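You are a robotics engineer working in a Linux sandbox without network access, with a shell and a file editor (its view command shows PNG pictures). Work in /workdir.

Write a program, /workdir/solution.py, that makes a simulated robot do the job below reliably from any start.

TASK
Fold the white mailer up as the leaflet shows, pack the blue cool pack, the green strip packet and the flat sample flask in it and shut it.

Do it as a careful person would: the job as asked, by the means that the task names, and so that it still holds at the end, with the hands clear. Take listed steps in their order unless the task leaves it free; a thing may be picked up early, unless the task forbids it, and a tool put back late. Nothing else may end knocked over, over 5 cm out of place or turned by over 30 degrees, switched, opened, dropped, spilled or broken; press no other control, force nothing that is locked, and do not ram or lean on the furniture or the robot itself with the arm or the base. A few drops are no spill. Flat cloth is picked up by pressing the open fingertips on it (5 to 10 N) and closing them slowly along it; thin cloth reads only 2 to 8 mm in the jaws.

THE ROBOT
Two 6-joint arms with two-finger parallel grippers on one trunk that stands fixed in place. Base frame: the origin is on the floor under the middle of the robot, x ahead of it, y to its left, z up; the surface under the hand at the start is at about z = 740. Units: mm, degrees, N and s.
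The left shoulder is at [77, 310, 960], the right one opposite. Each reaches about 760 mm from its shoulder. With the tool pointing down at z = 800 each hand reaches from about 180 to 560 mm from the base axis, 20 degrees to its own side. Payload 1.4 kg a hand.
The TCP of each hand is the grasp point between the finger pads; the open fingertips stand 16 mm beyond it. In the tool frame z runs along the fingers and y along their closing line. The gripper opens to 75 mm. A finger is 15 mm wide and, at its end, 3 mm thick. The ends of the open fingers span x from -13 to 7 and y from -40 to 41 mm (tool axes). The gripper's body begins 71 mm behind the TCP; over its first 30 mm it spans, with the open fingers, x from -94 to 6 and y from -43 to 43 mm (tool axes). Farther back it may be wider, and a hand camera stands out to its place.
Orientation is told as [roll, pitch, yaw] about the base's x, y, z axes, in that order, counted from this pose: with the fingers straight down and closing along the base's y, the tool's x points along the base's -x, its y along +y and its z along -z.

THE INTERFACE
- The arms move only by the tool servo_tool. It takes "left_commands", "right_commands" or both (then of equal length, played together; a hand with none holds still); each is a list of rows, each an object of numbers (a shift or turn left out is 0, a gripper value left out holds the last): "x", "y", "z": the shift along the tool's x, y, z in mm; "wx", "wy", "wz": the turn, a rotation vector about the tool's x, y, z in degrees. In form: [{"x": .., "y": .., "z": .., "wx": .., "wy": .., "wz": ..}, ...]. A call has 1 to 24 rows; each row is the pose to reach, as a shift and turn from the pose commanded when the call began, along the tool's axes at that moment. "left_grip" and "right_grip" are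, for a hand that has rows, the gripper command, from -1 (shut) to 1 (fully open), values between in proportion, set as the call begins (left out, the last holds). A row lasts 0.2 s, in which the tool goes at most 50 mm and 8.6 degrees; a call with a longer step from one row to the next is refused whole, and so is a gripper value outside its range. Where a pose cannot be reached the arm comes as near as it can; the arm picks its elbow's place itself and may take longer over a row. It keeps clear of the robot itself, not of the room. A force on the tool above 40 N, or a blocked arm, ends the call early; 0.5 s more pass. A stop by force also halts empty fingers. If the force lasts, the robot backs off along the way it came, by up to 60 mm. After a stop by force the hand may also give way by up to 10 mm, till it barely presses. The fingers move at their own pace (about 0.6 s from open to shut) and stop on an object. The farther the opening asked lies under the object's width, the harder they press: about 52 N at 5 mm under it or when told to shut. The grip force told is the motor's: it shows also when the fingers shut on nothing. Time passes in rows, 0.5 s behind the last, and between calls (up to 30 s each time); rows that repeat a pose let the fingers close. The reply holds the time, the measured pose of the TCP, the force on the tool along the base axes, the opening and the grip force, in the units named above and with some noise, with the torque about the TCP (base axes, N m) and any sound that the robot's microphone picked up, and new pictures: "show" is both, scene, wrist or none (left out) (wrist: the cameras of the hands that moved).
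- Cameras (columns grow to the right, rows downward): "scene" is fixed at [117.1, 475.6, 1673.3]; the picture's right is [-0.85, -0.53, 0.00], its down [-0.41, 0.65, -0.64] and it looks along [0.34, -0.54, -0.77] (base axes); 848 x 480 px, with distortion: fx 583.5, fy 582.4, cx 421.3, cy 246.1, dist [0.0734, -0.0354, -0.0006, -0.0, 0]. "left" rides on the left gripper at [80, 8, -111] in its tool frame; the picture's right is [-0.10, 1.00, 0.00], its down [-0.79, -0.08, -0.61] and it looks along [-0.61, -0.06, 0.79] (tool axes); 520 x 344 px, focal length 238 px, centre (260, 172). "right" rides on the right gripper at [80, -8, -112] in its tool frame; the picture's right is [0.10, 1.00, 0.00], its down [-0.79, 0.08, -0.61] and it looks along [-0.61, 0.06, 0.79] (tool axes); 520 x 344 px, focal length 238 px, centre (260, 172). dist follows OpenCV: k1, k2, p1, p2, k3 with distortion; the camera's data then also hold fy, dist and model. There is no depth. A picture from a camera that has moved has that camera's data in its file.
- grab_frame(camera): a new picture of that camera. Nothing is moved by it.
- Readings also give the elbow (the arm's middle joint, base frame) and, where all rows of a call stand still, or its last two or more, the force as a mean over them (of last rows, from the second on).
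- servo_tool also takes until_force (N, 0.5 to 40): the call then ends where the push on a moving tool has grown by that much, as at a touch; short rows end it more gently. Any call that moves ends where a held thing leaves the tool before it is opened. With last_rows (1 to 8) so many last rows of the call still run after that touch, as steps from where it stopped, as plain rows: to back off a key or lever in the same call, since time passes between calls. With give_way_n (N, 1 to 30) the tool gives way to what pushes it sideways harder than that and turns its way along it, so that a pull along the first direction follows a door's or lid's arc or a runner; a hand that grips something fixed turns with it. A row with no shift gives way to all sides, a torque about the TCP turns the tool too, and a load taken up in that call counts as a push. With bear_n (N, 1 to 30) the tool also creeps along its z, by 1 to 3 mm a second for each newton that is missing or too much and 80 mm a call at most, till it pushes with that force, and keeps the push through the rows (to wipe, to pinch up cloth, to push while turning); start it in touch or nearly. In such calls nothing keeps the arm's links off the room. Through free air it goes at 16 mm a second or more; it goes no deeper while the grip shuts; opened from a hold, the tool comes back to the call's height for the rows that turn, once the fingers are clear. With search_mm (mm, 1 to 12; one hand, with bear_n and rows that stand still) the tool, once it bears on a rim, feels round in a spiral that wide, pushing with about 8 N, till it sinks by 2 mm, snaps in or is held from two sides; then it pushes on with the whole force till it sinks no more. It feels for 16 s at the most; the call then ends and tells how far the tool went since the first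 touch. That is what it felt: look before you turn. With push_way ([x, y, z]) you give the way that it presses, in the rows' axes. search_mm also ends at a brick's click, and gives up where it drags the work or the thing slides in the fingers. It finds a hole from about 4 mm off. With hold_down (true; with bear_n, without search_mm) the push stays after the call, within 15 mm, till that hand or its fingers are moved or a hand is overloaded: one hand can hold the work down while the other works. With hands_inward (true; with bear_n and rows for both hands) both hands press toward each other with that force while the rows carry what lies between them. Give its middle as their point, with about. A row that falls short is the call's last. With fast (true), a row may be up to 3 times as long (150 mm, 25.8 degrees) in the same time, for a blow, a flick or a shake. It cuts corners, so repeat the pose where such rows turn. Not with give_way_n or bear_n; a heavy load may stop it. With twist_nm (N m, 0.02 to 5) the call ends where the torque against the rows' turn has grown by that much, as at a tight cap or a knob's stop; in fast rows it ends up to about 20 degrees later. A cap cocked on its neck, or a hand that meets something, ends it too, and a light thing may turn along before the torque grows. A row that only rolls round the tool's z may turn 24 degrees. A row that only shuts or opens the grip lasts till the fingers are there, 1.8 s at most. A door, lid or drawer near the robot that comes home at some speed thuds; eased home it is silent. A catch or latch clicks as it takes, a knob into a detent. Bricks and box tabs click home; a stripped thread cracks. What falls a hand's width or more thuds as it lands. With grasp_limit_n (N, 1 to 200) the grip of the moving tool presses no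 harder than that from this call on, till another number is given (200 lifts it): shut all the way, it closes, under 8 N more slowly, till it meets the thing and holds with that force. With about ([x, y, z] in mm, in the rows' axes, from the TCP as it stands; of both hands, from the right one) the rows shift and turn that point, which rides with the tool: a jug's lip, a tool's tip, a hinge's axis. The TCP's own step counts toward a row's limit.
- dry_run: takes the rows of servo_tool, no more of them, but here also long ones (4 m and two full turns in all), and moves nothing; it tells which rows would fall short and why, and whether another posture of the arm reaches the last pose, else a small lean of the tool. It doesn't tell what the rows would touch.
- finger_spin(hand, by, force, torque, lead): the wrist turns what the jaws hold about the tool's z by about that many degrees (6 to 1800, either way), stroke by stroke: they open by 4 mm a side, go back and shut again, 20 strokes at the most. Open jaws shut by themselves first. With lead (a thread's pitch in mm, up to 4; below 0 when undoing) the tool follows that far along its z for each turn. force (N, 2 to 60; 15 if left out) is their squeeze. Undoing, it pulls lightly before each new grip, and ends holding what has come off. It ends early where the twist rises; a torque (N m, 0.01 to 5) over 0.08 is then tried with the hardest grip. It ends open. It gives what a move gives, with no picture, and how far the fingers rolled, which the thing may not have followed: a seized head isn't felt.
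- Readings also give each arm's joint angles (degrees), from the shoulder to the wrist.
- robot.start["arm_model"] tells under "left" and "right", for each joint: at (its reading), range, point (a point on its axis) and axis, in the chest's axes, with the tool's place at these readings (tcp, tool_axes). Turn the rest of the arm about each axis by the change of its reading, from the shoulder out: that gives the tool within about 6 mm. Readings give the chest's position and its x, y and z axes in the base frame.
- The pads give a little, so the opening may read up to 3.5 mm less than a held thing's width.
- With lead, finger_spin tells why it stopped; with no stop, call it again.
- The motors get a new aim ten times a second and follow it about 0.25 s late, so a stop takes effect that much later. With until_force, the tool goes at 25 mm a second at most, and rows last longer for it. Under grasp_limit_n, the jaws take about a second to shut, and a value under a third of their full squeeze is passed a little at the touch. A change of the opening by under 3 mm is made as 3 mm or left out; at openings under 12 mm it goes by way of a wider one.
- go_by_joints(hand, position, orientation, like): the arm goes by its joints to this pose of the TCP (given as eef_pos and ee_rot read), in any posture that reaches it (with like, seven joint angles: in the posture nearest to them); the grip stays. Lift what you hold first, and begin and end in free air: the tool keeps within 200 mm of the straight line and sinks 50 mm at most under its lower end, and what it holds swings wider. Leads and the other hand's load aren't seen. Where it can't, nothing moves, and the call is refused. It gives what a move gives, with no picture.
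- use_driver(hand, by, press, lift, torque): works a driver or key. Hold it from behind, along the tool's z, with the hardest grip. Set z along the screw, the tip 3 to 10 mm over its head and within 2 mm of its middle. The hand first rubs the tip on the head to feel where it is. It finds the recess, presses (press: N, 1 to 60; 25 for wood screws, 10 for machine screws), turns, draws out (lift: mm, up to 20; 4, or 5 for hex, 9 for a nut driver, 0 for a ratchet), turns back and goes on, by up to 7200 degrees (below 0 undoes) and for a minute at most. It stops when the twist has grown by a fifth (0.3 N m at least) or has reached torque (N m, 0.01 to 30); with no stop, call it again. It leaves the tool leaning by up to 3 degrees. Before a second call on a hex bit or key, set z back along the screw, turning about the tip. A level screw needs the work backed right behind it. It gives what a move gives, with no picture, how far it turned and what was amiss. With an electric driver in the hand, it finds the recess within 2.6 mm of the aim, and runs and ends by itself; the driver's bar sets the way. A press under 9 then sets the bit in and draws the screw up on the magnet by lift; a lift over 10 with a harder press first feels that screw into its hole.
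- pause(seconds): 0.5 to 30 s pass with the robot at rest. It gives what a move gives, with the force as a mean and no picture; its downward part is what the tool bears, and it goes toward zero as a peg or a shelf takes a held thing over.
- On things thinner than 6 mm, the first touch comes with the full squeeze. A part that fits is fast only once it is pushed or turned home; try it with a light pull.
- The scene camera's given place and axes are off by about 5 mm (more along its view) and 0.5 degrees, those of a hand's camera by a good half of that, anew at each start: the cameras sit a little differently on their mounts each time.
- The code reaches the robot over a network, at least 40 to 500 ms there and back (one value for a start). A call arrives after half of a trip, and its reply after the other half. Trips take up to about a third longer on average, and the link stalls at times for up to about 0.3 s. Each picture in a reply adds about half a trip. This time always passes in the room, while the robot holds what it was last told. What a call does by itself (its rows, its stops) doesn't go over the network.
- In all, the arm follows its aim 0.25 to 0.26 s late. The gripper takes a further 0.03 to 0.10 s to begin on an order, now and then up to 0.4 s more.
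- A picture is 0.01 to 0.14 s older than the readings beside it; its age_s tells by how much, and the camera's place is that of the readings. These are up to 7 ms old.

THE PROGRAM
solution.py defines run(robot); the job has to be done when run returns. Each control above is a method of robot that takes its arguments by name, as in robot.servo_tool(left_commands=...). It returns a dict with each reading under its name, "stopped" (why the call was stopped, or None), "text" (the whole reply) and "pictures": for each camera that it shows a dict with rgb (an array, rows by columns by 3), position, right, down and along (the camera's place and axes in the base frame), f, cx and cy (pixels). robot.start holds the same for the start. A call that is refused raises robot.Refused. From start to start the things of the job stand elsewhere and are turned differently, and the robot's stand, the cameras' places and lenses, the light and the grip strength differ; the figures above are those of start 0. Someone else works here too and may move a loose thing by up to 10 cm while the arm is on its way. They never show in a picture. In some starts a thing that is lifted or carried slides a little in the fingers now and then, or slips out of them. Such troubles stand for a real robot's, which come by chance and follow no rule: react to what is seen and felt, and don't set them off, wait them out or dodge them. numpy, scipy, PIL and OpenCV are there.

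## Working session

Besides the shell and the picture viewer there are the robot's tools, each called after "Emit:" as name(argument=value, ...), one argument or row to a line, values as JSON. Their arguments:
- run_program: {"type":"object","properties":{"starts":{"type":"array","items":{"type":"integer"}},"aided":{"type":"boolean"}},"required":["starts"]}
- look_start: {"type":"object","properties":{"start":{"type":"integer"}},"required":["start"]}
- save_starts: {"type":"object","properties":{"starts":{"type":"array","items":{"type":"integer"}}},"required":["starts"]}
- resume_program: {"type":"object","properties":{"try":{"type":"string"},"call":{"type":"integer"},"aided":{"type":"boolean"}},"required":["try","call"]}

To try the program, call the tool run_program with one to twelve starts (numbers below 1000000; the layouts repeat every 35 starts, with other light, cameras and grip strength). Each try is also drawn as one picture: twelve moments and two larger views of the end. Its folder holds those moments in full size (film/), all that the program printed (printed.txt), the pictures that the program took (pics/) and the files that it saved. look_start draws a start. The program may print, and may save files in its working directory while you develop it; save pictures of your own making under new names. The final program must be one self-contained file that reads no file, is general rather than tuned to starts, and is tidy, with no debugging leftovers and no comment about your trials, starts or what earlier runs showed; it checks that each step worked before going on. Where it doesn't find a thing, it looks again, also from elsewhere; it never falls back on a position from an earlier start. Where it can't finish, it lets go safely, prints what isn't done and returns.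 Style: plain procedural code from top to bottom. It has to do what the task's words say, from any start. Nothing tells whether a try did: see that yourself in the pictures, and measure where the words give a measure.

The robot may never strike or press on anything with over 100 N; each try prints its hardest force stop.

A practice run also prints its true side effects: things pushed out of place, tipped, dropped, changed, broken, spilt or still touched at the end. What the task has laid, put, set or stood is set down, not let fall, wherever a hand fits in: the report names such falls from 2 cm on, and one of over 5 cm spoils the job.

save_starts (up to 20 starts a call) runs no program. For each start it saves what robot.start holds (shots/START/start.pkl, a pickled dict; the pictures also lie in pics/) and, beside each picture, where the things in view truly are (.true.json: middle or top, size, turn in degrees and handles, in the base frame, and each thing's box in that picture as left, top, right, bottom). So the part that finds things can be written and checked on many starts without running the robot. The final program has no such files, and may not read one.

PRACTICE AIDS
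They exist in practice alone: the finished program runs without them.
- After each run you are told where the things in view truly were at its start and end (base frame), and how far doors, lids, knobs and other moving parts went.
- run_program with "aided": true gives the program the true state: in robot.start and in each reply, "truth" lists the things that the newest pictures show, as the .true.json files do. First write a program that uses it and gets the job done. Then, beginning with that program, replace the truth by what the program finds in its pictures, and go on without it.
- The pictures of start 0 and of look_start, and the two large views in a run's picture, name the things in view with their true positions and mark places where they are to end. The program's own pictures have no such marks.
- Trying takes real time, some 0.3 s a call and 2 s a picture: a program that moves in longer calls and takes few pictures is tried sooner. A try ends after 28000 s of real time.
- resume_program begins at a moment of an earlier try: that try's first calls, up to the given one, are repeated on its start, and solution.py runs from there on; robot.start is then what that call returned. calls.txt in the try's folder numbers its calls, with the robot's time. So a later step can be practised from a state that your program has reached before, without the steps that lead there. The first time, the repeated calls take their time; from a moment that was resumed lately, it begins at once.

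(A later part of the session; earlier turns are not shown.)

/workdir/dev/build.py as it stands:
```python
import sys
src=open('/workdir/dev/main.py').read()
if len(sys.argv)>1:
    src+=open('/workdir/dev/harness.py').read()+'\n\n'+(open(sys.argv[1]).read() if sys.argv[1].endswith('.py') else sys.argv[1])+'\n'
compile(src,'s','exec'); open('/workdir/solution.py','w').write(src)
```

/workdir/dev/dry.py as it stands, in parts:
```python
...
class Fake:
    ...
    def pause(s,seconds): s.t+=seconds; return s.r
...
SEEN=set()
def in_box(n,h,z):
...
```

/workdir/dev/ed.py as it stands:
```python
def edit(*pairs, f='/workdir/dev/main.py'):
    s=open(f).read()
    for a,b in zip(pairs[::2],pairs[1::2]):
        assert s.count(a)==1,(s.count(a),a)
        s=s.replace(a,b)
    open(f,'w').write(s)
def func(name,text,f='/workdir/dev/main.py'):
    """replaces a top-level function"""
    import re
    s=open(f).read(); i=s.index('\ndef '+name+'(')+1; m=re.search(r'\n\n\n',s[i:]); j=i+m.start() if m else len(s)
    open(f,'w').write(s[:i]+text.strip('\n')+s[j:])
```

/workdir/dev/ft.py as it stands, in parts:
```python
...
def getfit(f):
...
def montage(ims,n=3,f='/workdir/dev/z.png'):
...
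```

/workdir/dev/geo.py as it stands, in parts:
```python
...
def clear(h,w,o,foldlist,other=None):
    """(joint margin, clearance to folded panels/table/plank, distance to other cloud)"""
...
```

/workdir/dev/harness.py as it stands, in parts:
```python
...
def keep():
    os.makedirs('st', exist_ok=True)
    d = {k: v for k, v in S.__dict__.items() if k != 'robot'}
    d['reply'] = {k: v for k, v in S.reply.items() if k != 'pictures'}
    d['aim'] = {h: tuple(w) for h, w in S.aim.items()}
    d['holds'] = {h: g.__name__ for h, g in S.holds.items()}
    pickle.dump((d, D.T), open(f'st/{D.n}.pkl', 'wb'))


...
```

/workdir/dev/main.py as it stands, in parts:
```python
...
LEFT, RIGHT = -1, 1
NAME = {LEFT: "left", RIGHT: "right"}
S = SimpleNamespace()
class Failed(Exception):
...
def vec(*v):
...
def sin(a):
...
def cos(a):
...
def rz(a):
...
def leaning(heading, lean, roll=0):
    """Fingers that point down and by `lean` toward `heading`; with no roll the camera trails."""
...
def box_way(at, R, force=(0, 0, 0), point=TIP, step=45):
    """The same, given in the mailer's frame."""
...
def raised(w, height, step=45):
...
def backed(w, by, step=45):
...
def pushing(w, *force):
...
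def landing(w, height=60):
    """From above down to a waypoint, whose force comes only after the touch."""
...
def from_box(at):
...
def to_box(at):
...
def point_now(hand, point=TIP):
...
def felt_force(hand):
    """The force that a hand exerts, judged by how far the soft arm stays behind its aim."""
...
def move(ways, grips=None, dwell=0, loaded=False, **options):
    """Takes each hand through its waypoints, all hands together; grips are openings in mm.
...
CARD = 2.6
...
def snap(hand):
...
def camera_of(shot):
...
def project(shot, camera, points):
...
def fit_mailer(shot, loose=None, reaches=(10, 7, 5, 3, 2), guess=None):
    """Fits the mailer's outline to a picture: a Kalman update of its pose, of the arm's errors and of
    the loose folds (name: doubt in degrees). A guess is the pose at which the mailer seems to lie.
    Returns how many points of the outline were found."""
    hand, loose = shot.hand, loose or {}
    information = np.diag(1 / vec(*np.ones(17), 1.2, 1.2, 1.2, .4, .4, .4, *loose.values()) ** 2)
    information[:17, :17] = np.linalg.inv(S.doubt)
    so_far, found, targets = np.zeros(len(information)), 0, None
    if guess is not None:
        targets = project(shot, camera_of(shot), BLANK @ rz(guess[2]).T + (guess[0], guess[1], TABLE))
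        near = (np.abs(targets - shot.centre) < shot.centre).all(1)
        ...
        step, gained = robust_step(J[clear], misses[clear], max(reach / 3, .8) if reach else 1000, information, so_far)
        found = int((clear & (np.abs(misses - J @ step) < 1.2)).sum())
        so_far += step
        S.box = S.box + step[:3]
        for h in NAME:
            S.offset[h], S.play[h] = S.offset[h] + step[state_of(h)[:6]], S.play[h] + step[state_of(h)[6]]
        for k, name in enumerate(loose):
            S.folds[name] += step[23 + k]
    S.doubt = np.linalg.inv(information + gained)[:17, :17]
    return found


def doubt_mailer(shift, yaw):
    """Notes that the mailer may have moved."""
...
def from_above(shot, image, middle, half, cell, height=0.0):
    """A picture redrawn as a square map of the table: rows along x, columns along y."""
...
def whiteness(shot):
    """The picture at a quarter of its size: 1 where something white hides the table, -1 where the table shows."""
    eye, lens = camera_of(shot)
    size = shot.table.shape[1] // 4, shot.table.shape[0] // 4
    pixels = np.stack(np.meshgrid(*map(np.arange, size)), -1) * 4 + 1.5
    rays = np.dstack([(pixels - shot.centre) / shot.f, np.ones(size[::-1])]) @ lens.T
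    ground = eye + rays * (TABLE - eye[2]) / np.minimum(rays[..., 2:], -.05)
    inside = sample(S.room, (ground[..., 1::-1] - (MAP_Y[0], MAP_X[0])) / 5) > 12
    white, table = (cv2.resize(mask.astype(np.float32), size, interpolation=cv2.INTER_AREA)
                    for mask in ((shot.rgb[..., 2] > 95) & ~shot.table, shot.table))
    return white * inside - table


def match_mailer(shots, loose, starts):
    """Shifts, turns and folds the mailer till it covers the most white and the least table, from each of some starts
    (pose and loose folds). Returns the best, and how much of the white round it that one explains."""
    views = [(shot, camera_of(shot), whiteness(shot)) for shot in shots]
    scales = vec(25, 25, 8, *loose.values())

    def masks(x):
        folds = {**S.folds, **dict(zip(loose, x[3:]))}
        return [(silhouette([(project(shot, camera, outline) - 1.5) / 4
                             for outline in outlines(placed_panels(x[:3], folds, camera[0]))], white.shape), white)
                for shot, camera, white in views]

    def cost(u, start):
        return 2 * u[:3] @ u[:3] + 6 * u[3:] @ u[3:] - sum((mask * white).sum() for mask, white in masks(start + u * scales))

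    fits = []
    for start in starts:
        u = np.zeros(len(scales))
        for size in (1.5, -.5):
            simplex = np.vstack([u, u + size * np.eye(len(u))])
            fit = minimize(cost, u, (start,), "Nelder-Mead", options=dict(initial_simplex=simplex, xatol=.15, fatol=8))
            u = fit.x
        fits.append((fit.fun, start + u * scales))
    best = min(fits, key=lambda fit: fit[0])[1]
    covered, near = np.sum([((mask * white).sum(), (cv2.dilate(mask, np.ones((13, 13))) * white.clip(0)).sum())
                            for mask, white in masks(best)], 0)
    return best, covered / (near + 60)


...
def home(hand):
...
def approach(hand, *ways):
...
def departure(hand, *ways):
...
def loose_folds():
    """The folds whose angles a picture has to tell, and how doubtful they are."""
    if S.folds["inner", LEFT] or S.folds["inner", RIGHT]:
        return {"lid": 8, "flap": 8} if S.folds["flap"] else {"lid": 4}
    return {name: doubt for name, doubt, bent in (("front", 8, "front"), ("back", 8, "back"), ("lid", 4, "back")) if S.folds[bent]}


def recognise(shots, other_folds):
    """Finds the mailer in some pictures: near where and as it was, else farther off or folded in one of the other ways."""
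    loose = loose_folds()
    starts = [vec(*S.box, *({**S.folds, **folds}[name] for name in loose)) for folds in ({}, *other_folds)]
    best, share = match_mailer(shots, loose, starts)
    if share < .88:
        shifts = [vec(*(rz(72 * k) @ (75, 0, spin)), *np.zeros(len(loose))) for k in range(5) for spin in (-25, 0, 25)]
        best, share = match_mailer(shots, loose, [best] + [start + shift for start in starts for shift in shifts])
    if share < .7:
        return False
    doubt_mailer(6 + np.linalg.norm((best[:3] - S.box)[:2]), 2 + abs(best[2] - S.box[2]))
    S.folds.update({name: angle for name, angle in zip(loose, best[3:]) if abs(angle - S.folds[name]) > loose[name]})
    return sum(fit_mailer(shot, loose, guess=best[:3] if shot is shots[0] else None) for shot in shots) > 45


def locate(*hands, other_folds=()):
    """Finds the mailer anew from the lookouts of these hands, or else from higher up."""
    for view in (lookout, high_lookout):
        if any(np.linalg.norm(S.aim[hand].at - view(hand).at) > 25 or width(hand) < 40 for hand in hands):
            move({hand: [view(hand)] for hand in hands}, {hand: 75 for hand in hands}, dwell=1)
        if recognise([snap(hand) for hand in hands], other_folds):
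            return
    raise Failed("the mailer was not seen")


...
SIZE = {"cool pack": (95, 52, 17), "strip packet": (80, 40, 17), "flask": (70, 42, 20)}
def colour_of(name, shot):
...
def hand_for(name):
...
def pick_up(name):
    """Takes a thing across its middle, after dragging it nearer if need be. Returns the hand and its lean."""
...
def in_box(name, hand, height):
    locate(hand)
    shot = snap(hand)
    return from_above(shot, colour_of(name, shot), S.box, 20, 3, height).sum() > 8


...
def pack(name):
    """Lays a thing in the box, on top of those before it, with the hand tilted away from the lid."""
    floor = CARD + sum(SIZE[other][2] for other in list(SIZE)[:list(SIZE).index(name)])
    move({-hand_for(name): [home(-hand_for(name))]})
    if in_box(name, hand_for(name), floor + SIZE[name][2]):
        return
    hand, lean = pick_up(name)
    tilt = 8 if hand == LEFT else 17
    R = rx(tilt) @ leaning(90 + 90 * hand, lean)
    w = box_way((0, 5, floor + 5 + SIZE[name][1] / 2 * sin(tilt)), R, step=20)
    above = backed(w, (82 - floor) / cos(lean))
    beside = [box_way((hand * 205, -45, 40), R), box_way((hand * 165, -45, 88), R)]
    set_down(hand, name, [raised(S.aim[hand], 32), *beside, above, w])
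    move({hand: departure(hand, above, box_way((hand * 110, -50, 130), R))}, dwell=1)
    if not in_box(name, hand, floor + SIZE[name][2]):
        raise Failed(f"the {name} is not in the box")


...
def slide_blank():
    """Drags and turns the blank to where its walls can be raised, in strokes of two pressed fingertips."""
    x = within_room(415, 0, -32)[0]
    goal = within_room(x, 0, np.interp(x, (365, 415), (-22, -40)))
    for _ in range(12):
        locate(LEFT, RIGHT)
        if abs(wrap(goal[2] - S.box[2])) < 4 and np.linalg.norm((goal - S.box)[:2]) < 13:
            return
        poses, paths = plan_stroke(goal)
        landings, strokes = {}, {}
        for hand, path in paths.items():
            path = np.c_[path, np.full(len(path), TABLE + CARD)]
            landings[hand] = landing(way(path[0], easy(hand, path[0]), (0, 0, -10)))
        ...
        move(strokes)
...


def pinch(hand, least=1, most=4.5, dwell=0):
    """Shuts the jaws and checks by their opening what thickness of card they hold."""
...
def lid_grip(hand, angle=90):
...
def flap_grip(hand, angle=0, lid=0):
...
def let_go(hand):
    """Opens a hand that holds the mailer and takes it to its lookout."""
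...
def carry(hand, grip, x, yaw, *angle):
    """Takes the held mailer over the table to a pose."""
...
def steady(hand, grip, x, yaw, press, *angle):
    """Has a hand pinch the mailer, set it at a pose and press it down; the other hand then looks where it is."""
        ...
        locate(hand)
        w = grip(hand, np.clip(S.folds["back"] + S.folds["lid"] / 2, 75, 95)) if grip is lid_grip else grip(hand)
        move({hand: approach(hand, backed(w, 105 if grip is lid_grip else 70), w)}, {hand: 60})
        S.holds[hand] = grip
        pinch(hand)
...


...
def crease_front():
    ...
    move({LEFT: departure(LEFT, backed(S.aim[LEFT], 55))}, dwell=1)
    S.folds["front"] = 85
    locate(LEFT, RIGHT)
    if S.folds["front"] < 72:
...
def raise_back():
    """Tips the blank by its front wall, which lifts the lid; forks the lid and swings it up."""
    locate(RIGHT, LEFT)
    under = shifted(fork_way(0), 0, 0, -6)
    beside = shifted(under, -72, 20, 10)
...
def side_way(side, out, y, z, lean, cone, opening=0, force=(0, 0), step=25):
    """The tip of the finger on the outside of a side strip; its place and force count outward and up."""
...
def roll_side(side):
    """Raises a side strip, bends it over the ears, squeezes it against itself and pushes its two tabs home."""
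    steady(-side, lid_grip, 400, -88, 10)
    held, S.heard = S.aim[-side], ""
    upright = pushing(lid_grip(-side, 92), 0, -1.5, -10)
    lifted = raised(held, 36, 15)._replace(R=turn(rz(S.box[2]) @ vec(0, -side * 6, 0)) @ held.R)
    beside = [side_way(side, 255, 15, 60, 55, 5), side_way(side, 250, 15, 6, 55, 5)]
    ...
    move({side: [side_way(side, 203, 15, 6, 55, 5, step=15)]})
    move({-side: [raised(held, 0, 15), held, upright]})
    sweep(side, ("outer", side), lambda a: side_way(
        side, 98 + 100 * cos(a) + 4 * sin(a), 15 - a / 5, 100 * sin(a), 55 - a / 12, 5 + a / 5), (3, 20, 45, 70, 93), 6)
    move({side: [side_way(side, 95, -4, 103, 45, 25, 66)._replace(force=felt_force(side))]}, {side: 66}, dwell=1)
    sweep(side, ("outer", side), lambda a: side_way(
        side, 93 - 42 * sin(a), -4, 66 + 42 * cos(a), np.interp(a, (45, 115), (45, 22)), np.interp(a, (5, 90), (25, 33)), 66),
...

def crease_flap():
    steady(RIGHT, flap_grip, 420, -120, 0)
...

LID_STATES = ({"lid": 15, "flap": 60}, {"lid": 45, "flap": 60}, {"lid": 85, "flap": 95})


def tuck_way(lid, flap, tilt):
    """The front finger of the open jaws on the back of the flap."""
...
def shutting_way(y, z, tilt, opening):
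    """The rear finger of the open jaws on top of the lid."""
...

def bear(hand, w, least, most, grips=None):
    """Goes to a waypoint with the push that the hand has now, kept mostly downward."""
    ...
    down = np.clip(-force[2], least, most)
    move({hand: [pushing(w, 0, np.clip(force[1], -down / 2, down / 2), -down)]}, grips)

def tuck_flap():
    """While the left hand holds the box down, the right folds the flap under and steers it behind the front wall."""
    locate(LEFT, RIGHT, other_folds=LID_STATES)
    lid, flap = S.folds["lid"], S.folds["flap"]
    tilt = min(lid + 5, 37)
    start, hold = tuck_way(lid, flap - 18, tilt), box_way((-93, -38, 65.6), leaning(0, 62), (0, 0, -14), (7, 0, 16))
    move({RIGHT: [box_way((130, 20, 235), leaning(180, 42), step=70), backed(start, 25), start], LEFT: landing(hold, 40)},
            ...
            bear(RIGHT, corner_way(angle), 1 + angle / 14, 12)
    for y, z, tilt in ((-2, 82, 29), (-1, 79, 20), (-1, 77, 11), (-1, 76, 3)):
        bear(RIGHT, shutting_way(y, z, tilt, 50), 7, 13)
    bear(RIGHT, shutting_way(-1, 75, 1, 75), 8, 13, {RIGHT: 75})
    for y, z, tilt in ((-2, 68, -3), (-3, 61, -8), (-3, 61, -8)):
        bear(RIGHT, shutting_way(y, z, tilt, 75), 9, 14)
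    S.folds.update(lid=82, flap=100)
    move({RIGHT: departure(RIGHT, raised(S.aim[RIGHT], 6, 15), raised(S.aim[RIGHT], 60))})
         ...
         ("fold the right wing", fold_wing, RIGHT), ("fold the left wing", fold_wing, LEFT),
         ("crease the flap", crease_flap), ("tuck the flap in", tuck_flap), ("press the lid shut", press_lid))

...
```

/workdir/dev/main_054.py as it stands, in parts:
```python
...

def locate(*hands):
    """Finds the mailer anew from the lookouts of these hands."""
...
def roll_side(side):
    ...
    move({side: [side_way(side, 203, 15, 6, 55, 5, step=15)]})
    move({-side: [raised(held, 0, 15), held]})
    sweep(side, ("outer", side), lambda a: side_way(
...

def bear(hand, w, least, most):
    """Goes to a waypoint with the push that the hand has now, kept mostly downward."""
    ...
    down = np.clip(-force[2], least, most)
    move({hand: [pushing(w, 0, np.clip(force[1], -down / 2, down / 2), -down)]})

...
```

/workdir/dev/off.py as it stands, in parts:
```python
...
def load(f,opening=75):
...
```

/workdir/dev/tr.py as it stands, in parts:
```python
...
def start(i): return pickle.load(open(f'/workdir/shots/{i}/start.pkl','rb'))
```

```bash
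cd /workdir/dev; cp main.py main_058.py
python - <<'E'
from ed import *
edit('''    S.doubt = np.linalg.inv(information + gained)[:17, :17]
    return found''','''    doubt = np.linalg.inv(information + gained)
    S.doubt = doubt[:17, :17]
    loose.update(zip(loose, np.sqrt(np.diag(doubt)[23:] + 1)))
    return found''',
'''the loose folds (name: doubt in degrees). A guess is''','''the loose folds (name: doubt in degrees, updated too). A guess is''',
'''((shot.rgb[..., 2] > 95) & ~shot.table, shot.table)''','''((shot.rgb[..., 2] > 80) & ~shot.table, shot.table)''',
'''covered / (near + 60)''','''covered / (near + 25)''',
'''        return {"lid": 8, "flap": 8} if S.folds["flap"] else {"lid": 4}''','''        return {"lid": 20, "flap": 25} if S.folds["flap"] else {"lid": 4}''',
'''    S.folds["front"] = 85
    locate(LEFT, RIGHT)''','''    S.folds.update({("front ear", side): -9 for side in NAME}, front=85)
    locate(LEFT)''',
'''    locate(RIGHT, LEFT)
    under =''','''    locate(LEFT, RIGHT)
    under =''',
'''    steady(-side, lid_grip, 400, -88, 10)
    held, S.heard = S.aim[-side], ""
    upright = pushing(lid_grip(-side, 92), 0, -1.5, -10)
''','''    steady(-side, lid_grip, 400, -88, 10, 88)
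    held, S.heard = S.aim[-side], ""
''',
'''[raised(held, 0, 15), held, upright]})''','''[raised(held, 0, 15), held]})''',
'''    move({side: [side_way(side, 95, -4, 103, 45, 25, 66)._replace(force=felt_force(side))]}, {side: 66}, dwell=1)
''','''    if side * to_box(point_now(side))[0] > 114:
        raise Failed("the side strip does not stand up")
    move({side: [side_way(side, 95, -4, 103, 45, 25, 66)._replace(force=felt_force(side))],
          -side: [pushing(lid_grip(-side, 92), 0, -1.5, -10)]}, {side: 66}, dwell=1)
''',
'''    for y, z, tilt in ((-2, 82, 29), (-1, 79, 20), (-1, 77, 11), (-1, 76, 3)):
        bear(RIGHT, shutting_way(y, z, tilt, 50), 7, 13)
    bear(RIGHT, shutting_way(-1, 75, 1, 75), 8, 13, {RIGHT: 75})
    for y, z, tilt in ((-2, 68, -3), (-3, 61, -8), (-3, 61, -8)):
        bear(RIGHT, shutting_way(y, z, tilt, 75), 9, 14)
''','''    for y, z, tilt in ((-2, 82, 29), (-1, 80, 19), (-1, 78, 8), (-1, 75, -4), (-1, 72, -15)):
        bear(RIGHT, shutting_way(y, z, tilt, 50), 4, 13)
    for z in (66, 62, 62):
        bear(RIGHT, shutting_way(-2, z, -15, 50), 8, 14)
''',
'''LID_STATES = ({"lid": 15, "flap": 60}, {"lid": 45, "flap": 60}, {"lid": 85, "flap": 95})


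''','',
'''    start, hold = tuck_way(lid, flap - 18, tilt), box_way((-93, -38, 65.6), leaning(0, 62), (0, 0, -14), (7, 0, 16))''',
'''    start, hold = tuck_way(lid, flap - 18, tilt), wall_hold()''',
)
s=open('main.py').read().replace(', other_folds=LID_STATES','').replace('def bear(hand, w, least, most, grips=None):','def bear(hand, w, least, most):').replace('down / 2), -down)]}, grips)','down / 2), -down)]})'); open('main.py','w').write(s)
func('recognise','''
def recognise(shots):
    """Finds the mailer in some pictures: near where it was, else farther off. A creased lid may stand anyhow."""
    loose = loose_folds()
    starts = [vec(*S.box, *(S.folds[name] for name in loose))]
    if "flap" in loose:
        starts += [vec(*S.box, lid, flap) for lid, flap in ((10, 45), (40, 0), (45, 80), (85, 95))]
    best, share = match_mailer(shots, loose, starts)
    if share < .85:
        shifts = [vec(*(rz(72 * k) @ (75, 0, spin)), *np.zeros(len(loose))) for k in range(5) for spin in (-25, 0, 25)]
        best, share = match_mailer(shots, loose, [best] + [starts[0] + shift for shift in shifts])
        if "flap" in loose:
            best, share = match_mailer(shots, loose, [vec(*best[:3], *start[3:]) for start in starts])
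    if share < .7:
        return False
    doubt_mailer(6 + np.linalg.norm((best[:3] - S.box)[:2]), 2 + abs(best[2] - S.box[2]))
    S.folds.update({name: angle for name, angle in zip(loose, best[3:]) if abs(angle - S.folds[name]) > 8})
    return sum(fit_mailer(shot, loose, guess=best[:3] if shot is shots[0] else None) for shot in shots) > 45
''')
edit('def locate(*hands, other_folds=()):','def locate(*hands):','recognise([snap(hand) for hand in hands], other_folds)','recognise([snap(hand) for hand in hands])')
func('crease_flap','''
def wall_hold():
    """A finger of the left hand laid across the top of the left wall."""
    return box_way((-93, -38, 65.6), leaning(-90 - S.box[2], 62), (0, 0, -14), (7, 0, 16))


def crease_flap():
    """While the left hand holds the box down, the right bends the flap over and waits."""
    steady(RIGHT, flap_grip, 420, -120, 8)
    hold = wall_hold()
    move({LEFT: landing(hold, 40), RIGHT: [flap_grip(RIGHT)]}, {LEFT: 0})
    for angles in ((15, 30, 45), (60, 75), (88, 98)):
        move({RIGHT: [pushing(flap_grip(RIGHT, angle, -angle / 8), 0, 1, -6) for angle in angles]})
    S.robot.pause(seconds=4)
    move({RIGHT: [pushing(flap_grip(RIGHT, angle), 0, 0, -2) for angle in (80, 65, 50)]})
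    pinch(RIGHT)
    move({LEFT: departure(LEFT, raised(hold, 0), raised(hold, 50))}, {LEFT: 0})
    carry(RIGHT, flap_grip, 400, -90, 48)
    S.folds["flap"] = 45
    let_go(RIGHT)
''')
E
cat > t5.py <<'E'
# replays recognise on all saved locate shots of a run; args: run-glob shift yaw
from ft import *
import time,itertools
rng=np.random.default_rng(0)
sh,sy=float(sys.argv[2]),float(sys.argv[3]); lo=int(sys.argv[4]) if len(sys.argv)>4 else 100
mm=M.match_mailer; last=[]
def spy(*a):
    r=mm(*a); last.append((len(a[2]),r[1])); return r
M.match_mailer=spy
for run in sorted(glob.glob(f'/workdir/runs/{sys.argv[1]}')):
    S.room=pickle.load(open(sorted(glob.glob(run+'/st/*.pkl'))[0],'rb'))[0]['room']
    fs=sorted(glob.glob(run+'/fits/*'))[14:]; gauge=None; out=[]
    for n,g in itertools.groupby(fs,lambda f:f.split('/')[-1][:3]):
        g=list(g); shots=[getfit(f)[1] for f in g[::-1]][::-1]; d=getfit(g[0])[0]
        if d['tbox'] is None: continue
        if gauge is None: gauge=d['box']-d['tbox']
        if int(n)<lo: continue
        true=d['tbox']+gauge; tf=d['tfolds']; S.folds=dict(S.folds)
        if S.folds['front']>80 and not S.folds['front ear',1]: S.folds.update({('front ear',s):-9 for s in (1,-1) if not S.folds['front ear',s]})
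        if S.folds['flap']: S.folds.update(lid=[0,82][rng.integers(2)]); S.folds['flap']=45+S.folds['lid']*.6
        a=rng.uniform(0,360); S.box=true+(sh*cos(a),sh*sin(a),sy*rng.choice([-1,1]))
        last.clear(); t=time.time(); ok=recognise(shots); t=time.time()-t
        e=S.box-true; lf=loose_folds(); out.append((np.linalg.norm(e[:2]),abs(e[2]),last[-1][1],t))
        if not ok or len(last)>1 or np.linalg.norm(e[:2])>9 or abs(e[2])>4 or any(abs(S.folds[k]-tf[k])>7 for k in lf) or 'flap' in lf:
            print(run[-7:],n,''.join('LR'[s.hand>0] for s in shots),ok,e,[(k,round(v,2)) for k,v in last],f'{t:.1f}s',*[f'{k}={S.folds[k]:.0f}/{tf[k]:.0f}' for k in lf])
    if out: print(run[-7:],len(out),np.median(out,0).round(2).tolist(),np.max(out,0).round(1).tolist())
E
python t5.py '058_start*' 12 4
```

```text
start35 279 L True [ 2.  -0.5  0.4] [(1, np.float32(0.92))] 0.1s lid=12/3
start35 402 LR True [ 1.6 -1.7  0.6] [(5, np.float32(0.91))] 1.0s lid=29/27 flap=12/10
start35 419 LR True [ 3.5 -3.2  0.4] [(5, np.float32(0.9))] 1.0s lid=35/41 flap=119/-16
start35 426 RL True [ 1.9 -3.  -0.1] [(5, np.float32(0.87))] 0.9s lid=86/46 flap=99/-11
start35 28 [3.68, 0.45, 0.95, 0.12] [6.6, 0.9, 1.0, 1.0]
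start38 7 [5.2, 0.8, 0.97, 0.16] [6.1, 1.0, 1.0, 0.2]
start42 324 L True [ 0.6 -1.4 -0.3] [(1, np.float32(0.82)), (16, np.float32(0.82))] 2.0s front=93/87 back=89/89 lid=2/2
start42 18 [3.41, 0.23, 0.95, 0.13] [5.0, 0.7, 1.0, 2.0]
start54 284 L True [ 6.2 -1.8  0.4] [(1, np.float32(0.96))] 0.1s front=82/84 back=84/78 lid=5/12
start54 360 L True [ 5.2 -3.5  0.2] [(1, np.float32(0.81)), (16, np.float32(0.82))] 1.3s lid=3/4
start54 364 L True [ 4.9 -3.6  0.1] [(1, np.float32(0.81)), (16, np.float32(0.85))] 1.3s lid=3/4
start54 391 L True [ 4.9 -2.7  0.2] [(1, np.float32(0.84)), (16, np.float32(0.84))] 1.3s lid=3/4
start54 437 LR True [ 4.7 -1.9  0.7] [(5, np.float32(0.86))] 1.0s lid=6/6 flap=44/43
start54 466 LR True [ 3.4 -3.6  0. ] [(5, np.float32(0.93))] 1.0s lid=84/91 flap=65/88
start54 473 RL True [ 2.8 -3.6  0.2] [(5, np.float32(0.92))] 1.2s lid=85/91 flap=96/88
start54 30 [5.42, 0.47, 0.94, 0.14] [8.9, 1.6, 1.0, 1.3]
start61 8 [3.7, 0.06, 0.98, 0.15] [5.5, 0.3, 1.0, 0.2]
start62 9 [3.17, 0.19, 0.97, 0.2] [3.5, 0.4, 1.0, 0.2]
```

```bash
cd /workdir/dev; cat > t6.py <<'E'
from ft import *
ims=[]
for pat in sys.argv[1:]:
    for f in sorted(glob.glob(f'/workdir/runs/{pat}*.pkl')):
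        d,shot=getfit(f); S.folds=dict(S.folds); fit_mailer(shot,{},**d['kw'])
        print(f[-28:],[int(from_above(shot,colour_of(n,shot),S.box,20,3,h).sum()) for n,h in zip(SIZE,(20,37,57))])
        c=project(shot,camera_of(shot),from_box((0,0,70))[None])[0].astype(int).clip((90,90),(430,254))
        ims.append(cv2.resize(shot.rgb[c[1]-90:c[1]+90,c[0]-90:c[0]+90].astype(np.uint8),None,fx=2,fy=2))
montage(ims,4)
E
python t6.py 058_start35/fits/419 058_start35/fits/426 058_start54/fits/437 058_start54/fits/473
```

```text
058_start35/fits/419_052.pkl [60, 0, 2]
058_start35/fits/419_053.pkl [117, 9, 0]
058_start35/fits/426_054.pkl [0, 10, 3]
058_start35/fits/426_055.pkl [23, 21, 19]
058_start54/fits/437_054.pkl [98, 8, 27]
058_start54/fits/437_055.pkl [97, 35, 14]
058_start54/fits/473_058.pkl [0, 0, 0]
058_start54/fits/473_059.pkl [0, 0, 0]
```

View /workdir/dev/z.png

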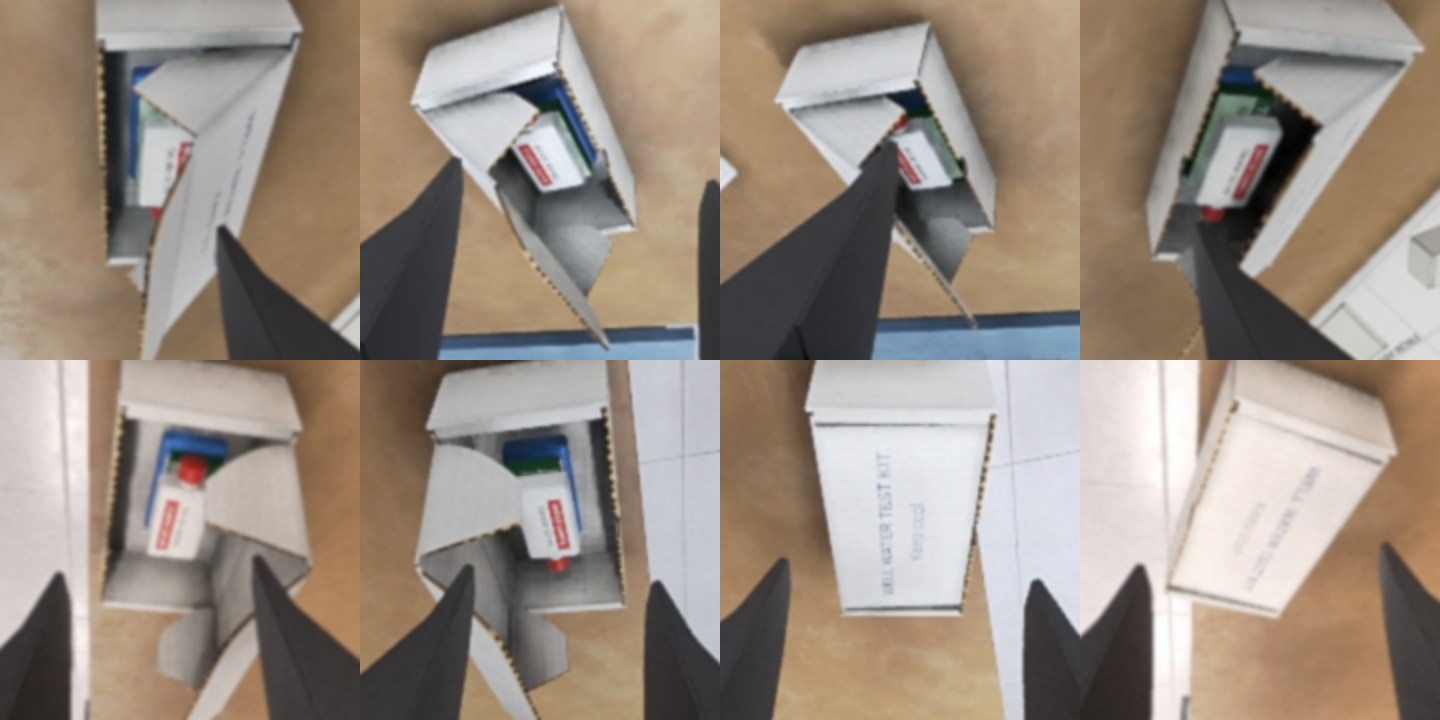

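```bash
cd /workdir/dev; python - <<'E'
from ed import *
func('in_box','''
def floor_of(name):
    """The height at which a thing is to lie in the box, on top of those before it."""
    return CARD + sum(SIZE[other][2] for other in list(SIZE)[:list(SIZE).index(name)])


def shows_in_box(name):
    """Whether the last look at the mailer saw a thing's colour inside it."""
    top = floor_of(name) + SIZE[name][2]
    return any(from_above(shot, colour_of(name, shot), S.box, 20, 3, top).sum() > 8 for shot in S.shots)
''')
edit('''    """Lays a thing in the box, on top of those before it, with the hand tilted away from the lid."""
    floor = CARD + sum(SIZE[other][2] for other in list(SIZE)[:list(SIZE).index(name)])
    move({-hand_for(name): [home(-hand_for(name))]})
    if in_box(name, hand_for(name), floor + SIZE[name][2]):
        return
    hand, lean = pick_up(name)
    tilt = 8 if hand == LEFT else 17
''','''    """Lays a thing in the box, with the hand tilted away from the lid."""
    move({-hand_for(name): [home(-hand_for(name))]})
    locate(hand_for(name))
    if shows_in_box(name):
        return
    hand, lean = pick_up(name)
    floor, tilt = floor_of(name), 8 if hand == LEFT else 17
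''',
'''    if not in_box(name, hand, floor + SIZE[name][2]):''','''    locate(hand)
    if not shows_in_box(name):''',
'''        if recognise([snap(hand) for hand in hands]):''','''        S.shots = [snap(hand) for hand in hands]
        if recognise(S.shots):''',
'''        w = grip(hand, np.clip(S.folds["back"] + S.folds["lid"] / 2, 75, 95)) if grip is lid_grip else grip(hand)
        move({hand: approach(hand, backed(w, 105 if grip is lid_grip else 70), w)}, {hand: 60})
''','''        w = grip(hand, *{lid_grip: [np.clip(S.folds["back"] + S.folds["lid"] / 2, 75, 95)], front_grip: [],
                         flap_grip: [np.clip(S.folds["flap"], 0, 25), np.clip(S.folds["lid"], 0, 48)]}[grip])
        move({hand: approach(hand, backed(w, 105 if grip is lid_grip else 70), w)}, {hand: 72 if grip is flap_grip else 60})
''',
'''    lid, flap = S.folds["lid"], S.folds["flap"]
''','''    if S.folds["flap"] < 25:
        raise Failed("the flap does not stay bent")
    lid, flap = min(S.folds["lid"], 48), np.clip(S.folds["flap"], 40, 65)
''',
'''    locate(LEFT, RIGHT)
    if S.folds["lid"] < 65:
        raise Failed("the flap did not go in")
''','''

def stands_open():
    locate(LEFT, RIGHT)
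    return S.folds["lid"] < 65 or any(map(shows_in_box, SIZE))


def close_lid():
    if S.folds["flap"] and not stands_open():
        return
    crease_flap()
    tuck_flap()
    if stands_open():
        raise Failed("the flap did not go in")
''',
'''    locate(RIGHT, LEFT)
    if S.folds["lid"] < 84:''','''    if stands_open() or S.folds["lid"] < 80:''',
'''("crease the flap", crease_flap), ("tuck the flap in", tuck_flap), ''','''("tuck the flap in", close_lid), ''')
edit("d = {k: v for k, v in S.__dict__.items() if k != 'robot'}","d = {k: v for k, v in S.__dict__.items() if k not in ('robot', 'shots')}",f='harness.py')
E
cat dry.py; python build.py "LAST=99"; for a in "27 230 720" "3 140 605" "19 365 860"; do python dry.py $a | tail -12; done
```

```text
# runs the steps against a fake robot that follows commands exactly: slips in the code, joint limits, clearances.  dry.py START EDGE BACK [v] [first step]
import sys,os,pickle,json,numpy as np
N,EDGE,BACK=map(int,sys.argv[1:4]); V=len(sys.argv)>4
os.makedirs(f'/tmp/dry_start{N}',exist_ok=True); os.chdir(f'/tmp/dry_start{N}'); sys.path.insert(0,'/workdir'); sys.path.insert(0,'/workdir/dev')
import solution as M, geo
from scipy.spatial.transform import Rotation as Ro
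from scipy.spatial import cKDTree
T={}
for c in ('scene','left','right'):
    j=json.load(open(f'/workdir/shots/{N}/pics/000_{c}.true.json'))
    for t in (j if isinstance(j,list) else j.get('things',j)): T.setdefault(t['name'],t)
AIM={}; LASTAIM={}
_cf=M.command_for
def command_for(h,w):
    r=_cf(h,w); AIM[h,tuple(r[0].round(2))]=w; return r
M.command_for=command_for
class Fake:
    Refused=RuntimeError
    def __init__(s):
        s.start=pickle.load(open(f'/workdir/shots/{N}/start.pkl','rb')); s.start.pop('truth',None); s.r=dict(s.start); s.r['text']=''; s.r['stopped']=None; s.t=0; s.cmd=None
    def servo_tool(s,**k):
        rows=len(k.get('left_commands') or k['right_commands']); worst={}; gap=(999,); hits={}
        fr=sys._getframe(4); where=f'{fr.f_code.co_name}:{fr.f_lineno}'
        for i in range(rows):
            now={}
            for h,n in M.NAME.items():
                p,R=s.cmd[h]
                if n+'_commands' in k:
                    r=k[n+'_commands'][i]; p,R=p+R@[r['x'],r['y'],r['z']],R@M.turn([r['wx'],r['wy'],r['wz']])
                    q,m=M.way_joints(h,M.way(p,R,point=(0,0,0)))
                    if m<worst.get(n,(3,))[0]: worst[n]=(round(m),i+1,q.round().astype(int))
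                now[h]=p,R; LASTAIM[h]=AIM.get((h,tuple(p.round(2))),LASTAIM.get(h,M.S.aim[h]))
            if not V and np.linalg.norm(now[1][0]-now[-1][0])>300: continue
            C={h:geo.handpts(h,LASTAIM[h],s.r[M.NAME[h]+'_width'])[0] for h in now}
            if np.linalg.norm(now[1][0]-now[-1][0])<420:
                Tr=cKDTree(np.concatenate([v[::3] for v in C[1].values()]))
                gap=min([gap]+[(round(Tr.query(v[::3],distance_upper_bound=60)[0].min().clip(0,999)),i+1,kk) for kk,v in C[-1].items()])
            if V and rows>3:
                for h,n in M.NAME.items():
                    if n+'_commands' not in k or h in M.S.holds and 'let_go' not in where: continue
                    for part,P in C[h].items():
                        if part[0]!='f' and P[:,2].min()<765: hits.setdefault(f'{n[0]}:{part}/table',[]).append((round(P[:,2].min()-740),i+1))
                        B=(P[::2]-M.from_box((0,0,0)))@M.rz(M.S.box[2])
                        for name,(R,p) in M.panel_frames(M.S.folds).items():
                            if abs(R[2,2]-1)<2e-2 and abs(p[2])<8: continue
                            L=(B-p)@R; o=M.PANELS[name].outline; L=L[(np.abs(L[:,2]-1.3)<12)&(L[:,:2]>o.min(0)-10).all(1)&(L[:,:2]<o.max(0)+10).all(1)]
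                            if len(L):
                                d=np.hypot(geo.polydist(L,o),np.maximum(0,np.abs(L[:,2]-1.3)-1.3)).min()
                                if d<9: hits.setdefault(f'{n[0]}:{part[0]}/{geo.nm(name)}',[]).append((round(d),i+1))
        s.cmd=now; s.r=dict(s.r)
        if worst or gap[0]<20 or hits: print(where,f'({rows})',worst or '',f'gap {gap}' if gap[0]<20 else '',*[f'{a}={min(b)[0]}@{b[0][1]}-{b[-1][1]}' for a,b in hits.items()])
        for h,n in M.NAME.items():
            if n+'_commands' in k:
                w=M.S.aim[h]; p,R=M.chain(h,M.way_joints(h,w)[0]-M.joint_error(h))[:2]
                s.r[n+'_eef_pos']=p; s.r[n+'_ee_rot']=Ro.from_matrix(R@M.DOWN).as_euler('xyz',degrees=True)
                if n+'_grip' in k:
                    s.r[n+'_width']=(k[n+'_grip']+1)*37.5
                    if k[n+'_grip']==-1: s.r[n+'_width']={10:lambda:M.SIZE[fr.f_locals['name']][1],12:lambda:68}.get(k.get('grasp_limit_n'),lambda:4)()
        s.t+=rows*.2+.7; s.r['t']=s.t; s.r['text']='click'; s.r['stopped']=None; return s.r
    def grab_frame(s,camera): s.t+=.8; return {'pictures':s.start['pictures']}
    def pause(s,seconds): s.t+=seconds; return s.r
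M.fit_mailer=lambda *a,**k: 200
def search_mailer(shot,reach,*a): return 1,(M.vec(*T['white mailer']['centre'][:2],T['white mailer']['yaw']) if reach==240 else M.S.box)
M.match_mailer=lambda shots,loose,starts:(starts[0],1); M.search_mailer=search_mailer; M.find_mount=lambda s: None
def spot(name,*a):
    t=T.get(M.TNAME[name],dict(centre=(329,-542),yaw=44,size=(2,1))); M.S.items.setdefault(name,M.vec(*t['centre'][:2],t['yaw']+90*(t['size'][1]>t['size'][0]))); return True
M.spot=spot
SEEN=set()
def in_box(n,h,z):
    M.locate(h); r=n in SEEN; SEEN.add(n); return r
M.in_box=in_box
def map_table(s):
    M.S.edge=EDGE; M.S.back=np.where(np.abs(M.MAP_Y)<230,BACK,1000); M.S.room=np.minimum((M.MAP_X-EDGE)[:,None],500-np.abs(M.MAP_Y))
M.map_table=map_table
_setup=M.setup
def setup(robot,res=None):
    _setup(robot,None); robot.cmd=dict(M.S.command)
M.setup=setup; M.DRY=True; M.FIRST=0; M.keep=lambda:0
if os.environ.get('LAST'): M.LAST=int(os.environ['LAST'])
f=Fake(); M.run(f); print(N,'sim time',round(f.t),'calls',M.D.n,M.S.items.values() if M.LAST<9 else '')
Could not pack the cool pack: the cool pack is not in the box
Could not pack the cool pack: the cool pack is not in the box
Could not pack the cool pack: the cool pack is not in the box
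27 sim time 464 calls 320 
crease_front:1193 (8) {'left': (2, 6, array([ 67,  59,  56,  68, 124,  37]))} 
Could not pack the cool pack: the cool pack is not in the box
Could not pack the cool pack: the cool pack is not in the box
Could not pack the cool pack: the cool pack is not in the box
3 sim time 473 calls 326 
Could not pack the cool pack: the cool pack is not in the box
Could not pack the cool pack: the cool pack is not in the box
Could not pack the cool pack: the cool pack is not in the box
19 sim time 499 calls 342 
```

```bash
cd /workdir/dev; python - <<'E'
from ed import *
edit('''def in_box(n,h,z):
    M.locate(h); r=n in SEEN; SEEN.add(n); return r
M.in_box=in_box''','''def in_box(n):
    r=n in SEEN; SEEN.add(n); return r and M.S.folds['lid']<65
M.shows_in_box=in_box''',f='dry.py')
E
for a in "27 230 720" "3 140 605" "19 365 860"; do python dry.py $a | tail -12; done; python dry.py 27 230 720 v | awk '/crease_flap|tuck|bear|press_lid|steady/' | tail -22
```

```text
27 sim time 550 calls 389 
crease_front:1193 (8) {'left': (2, 6, array([ 67,  59,  56,  68, 124,  37]))} 
3 sim time 560 calls 395 
19 sim time 585 calls 410 
crease_flap:1372 (7)   l:f/Lfrontear=5@1-1 l:f/Louter=2@1-1 l:f/Ltop=0@1-1 l:f/Linner=1@1-1
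tuck_flap:1413 (9)   l:f/Lwing=1@4-5 l:f/Louter=2@6-9 l:f/Ltop=0@6-9 l:f/Linner=1@6-9 r:f/flap=2@6-9
tuck_flap:1426 (8)   r:f/lid=0@1-2 r:f/flap=0@1-2
tuck_flap:1427 (8)   l:f/lid=0@1-1 l:f/Lfrontear=5@1-1 l:f/Louter=2@1-1 l:f/Ltop=0@1-1 l:f/Linner=1@1-1 l:f/Lwing=0@1-1 l:f/flap=9@1-1
press_lid:1447 (13)   r:f/lid=0@6-13
press_lid:1448 (10)   r:f/lid=0@1-1 r:f/flap=3@1-1
```

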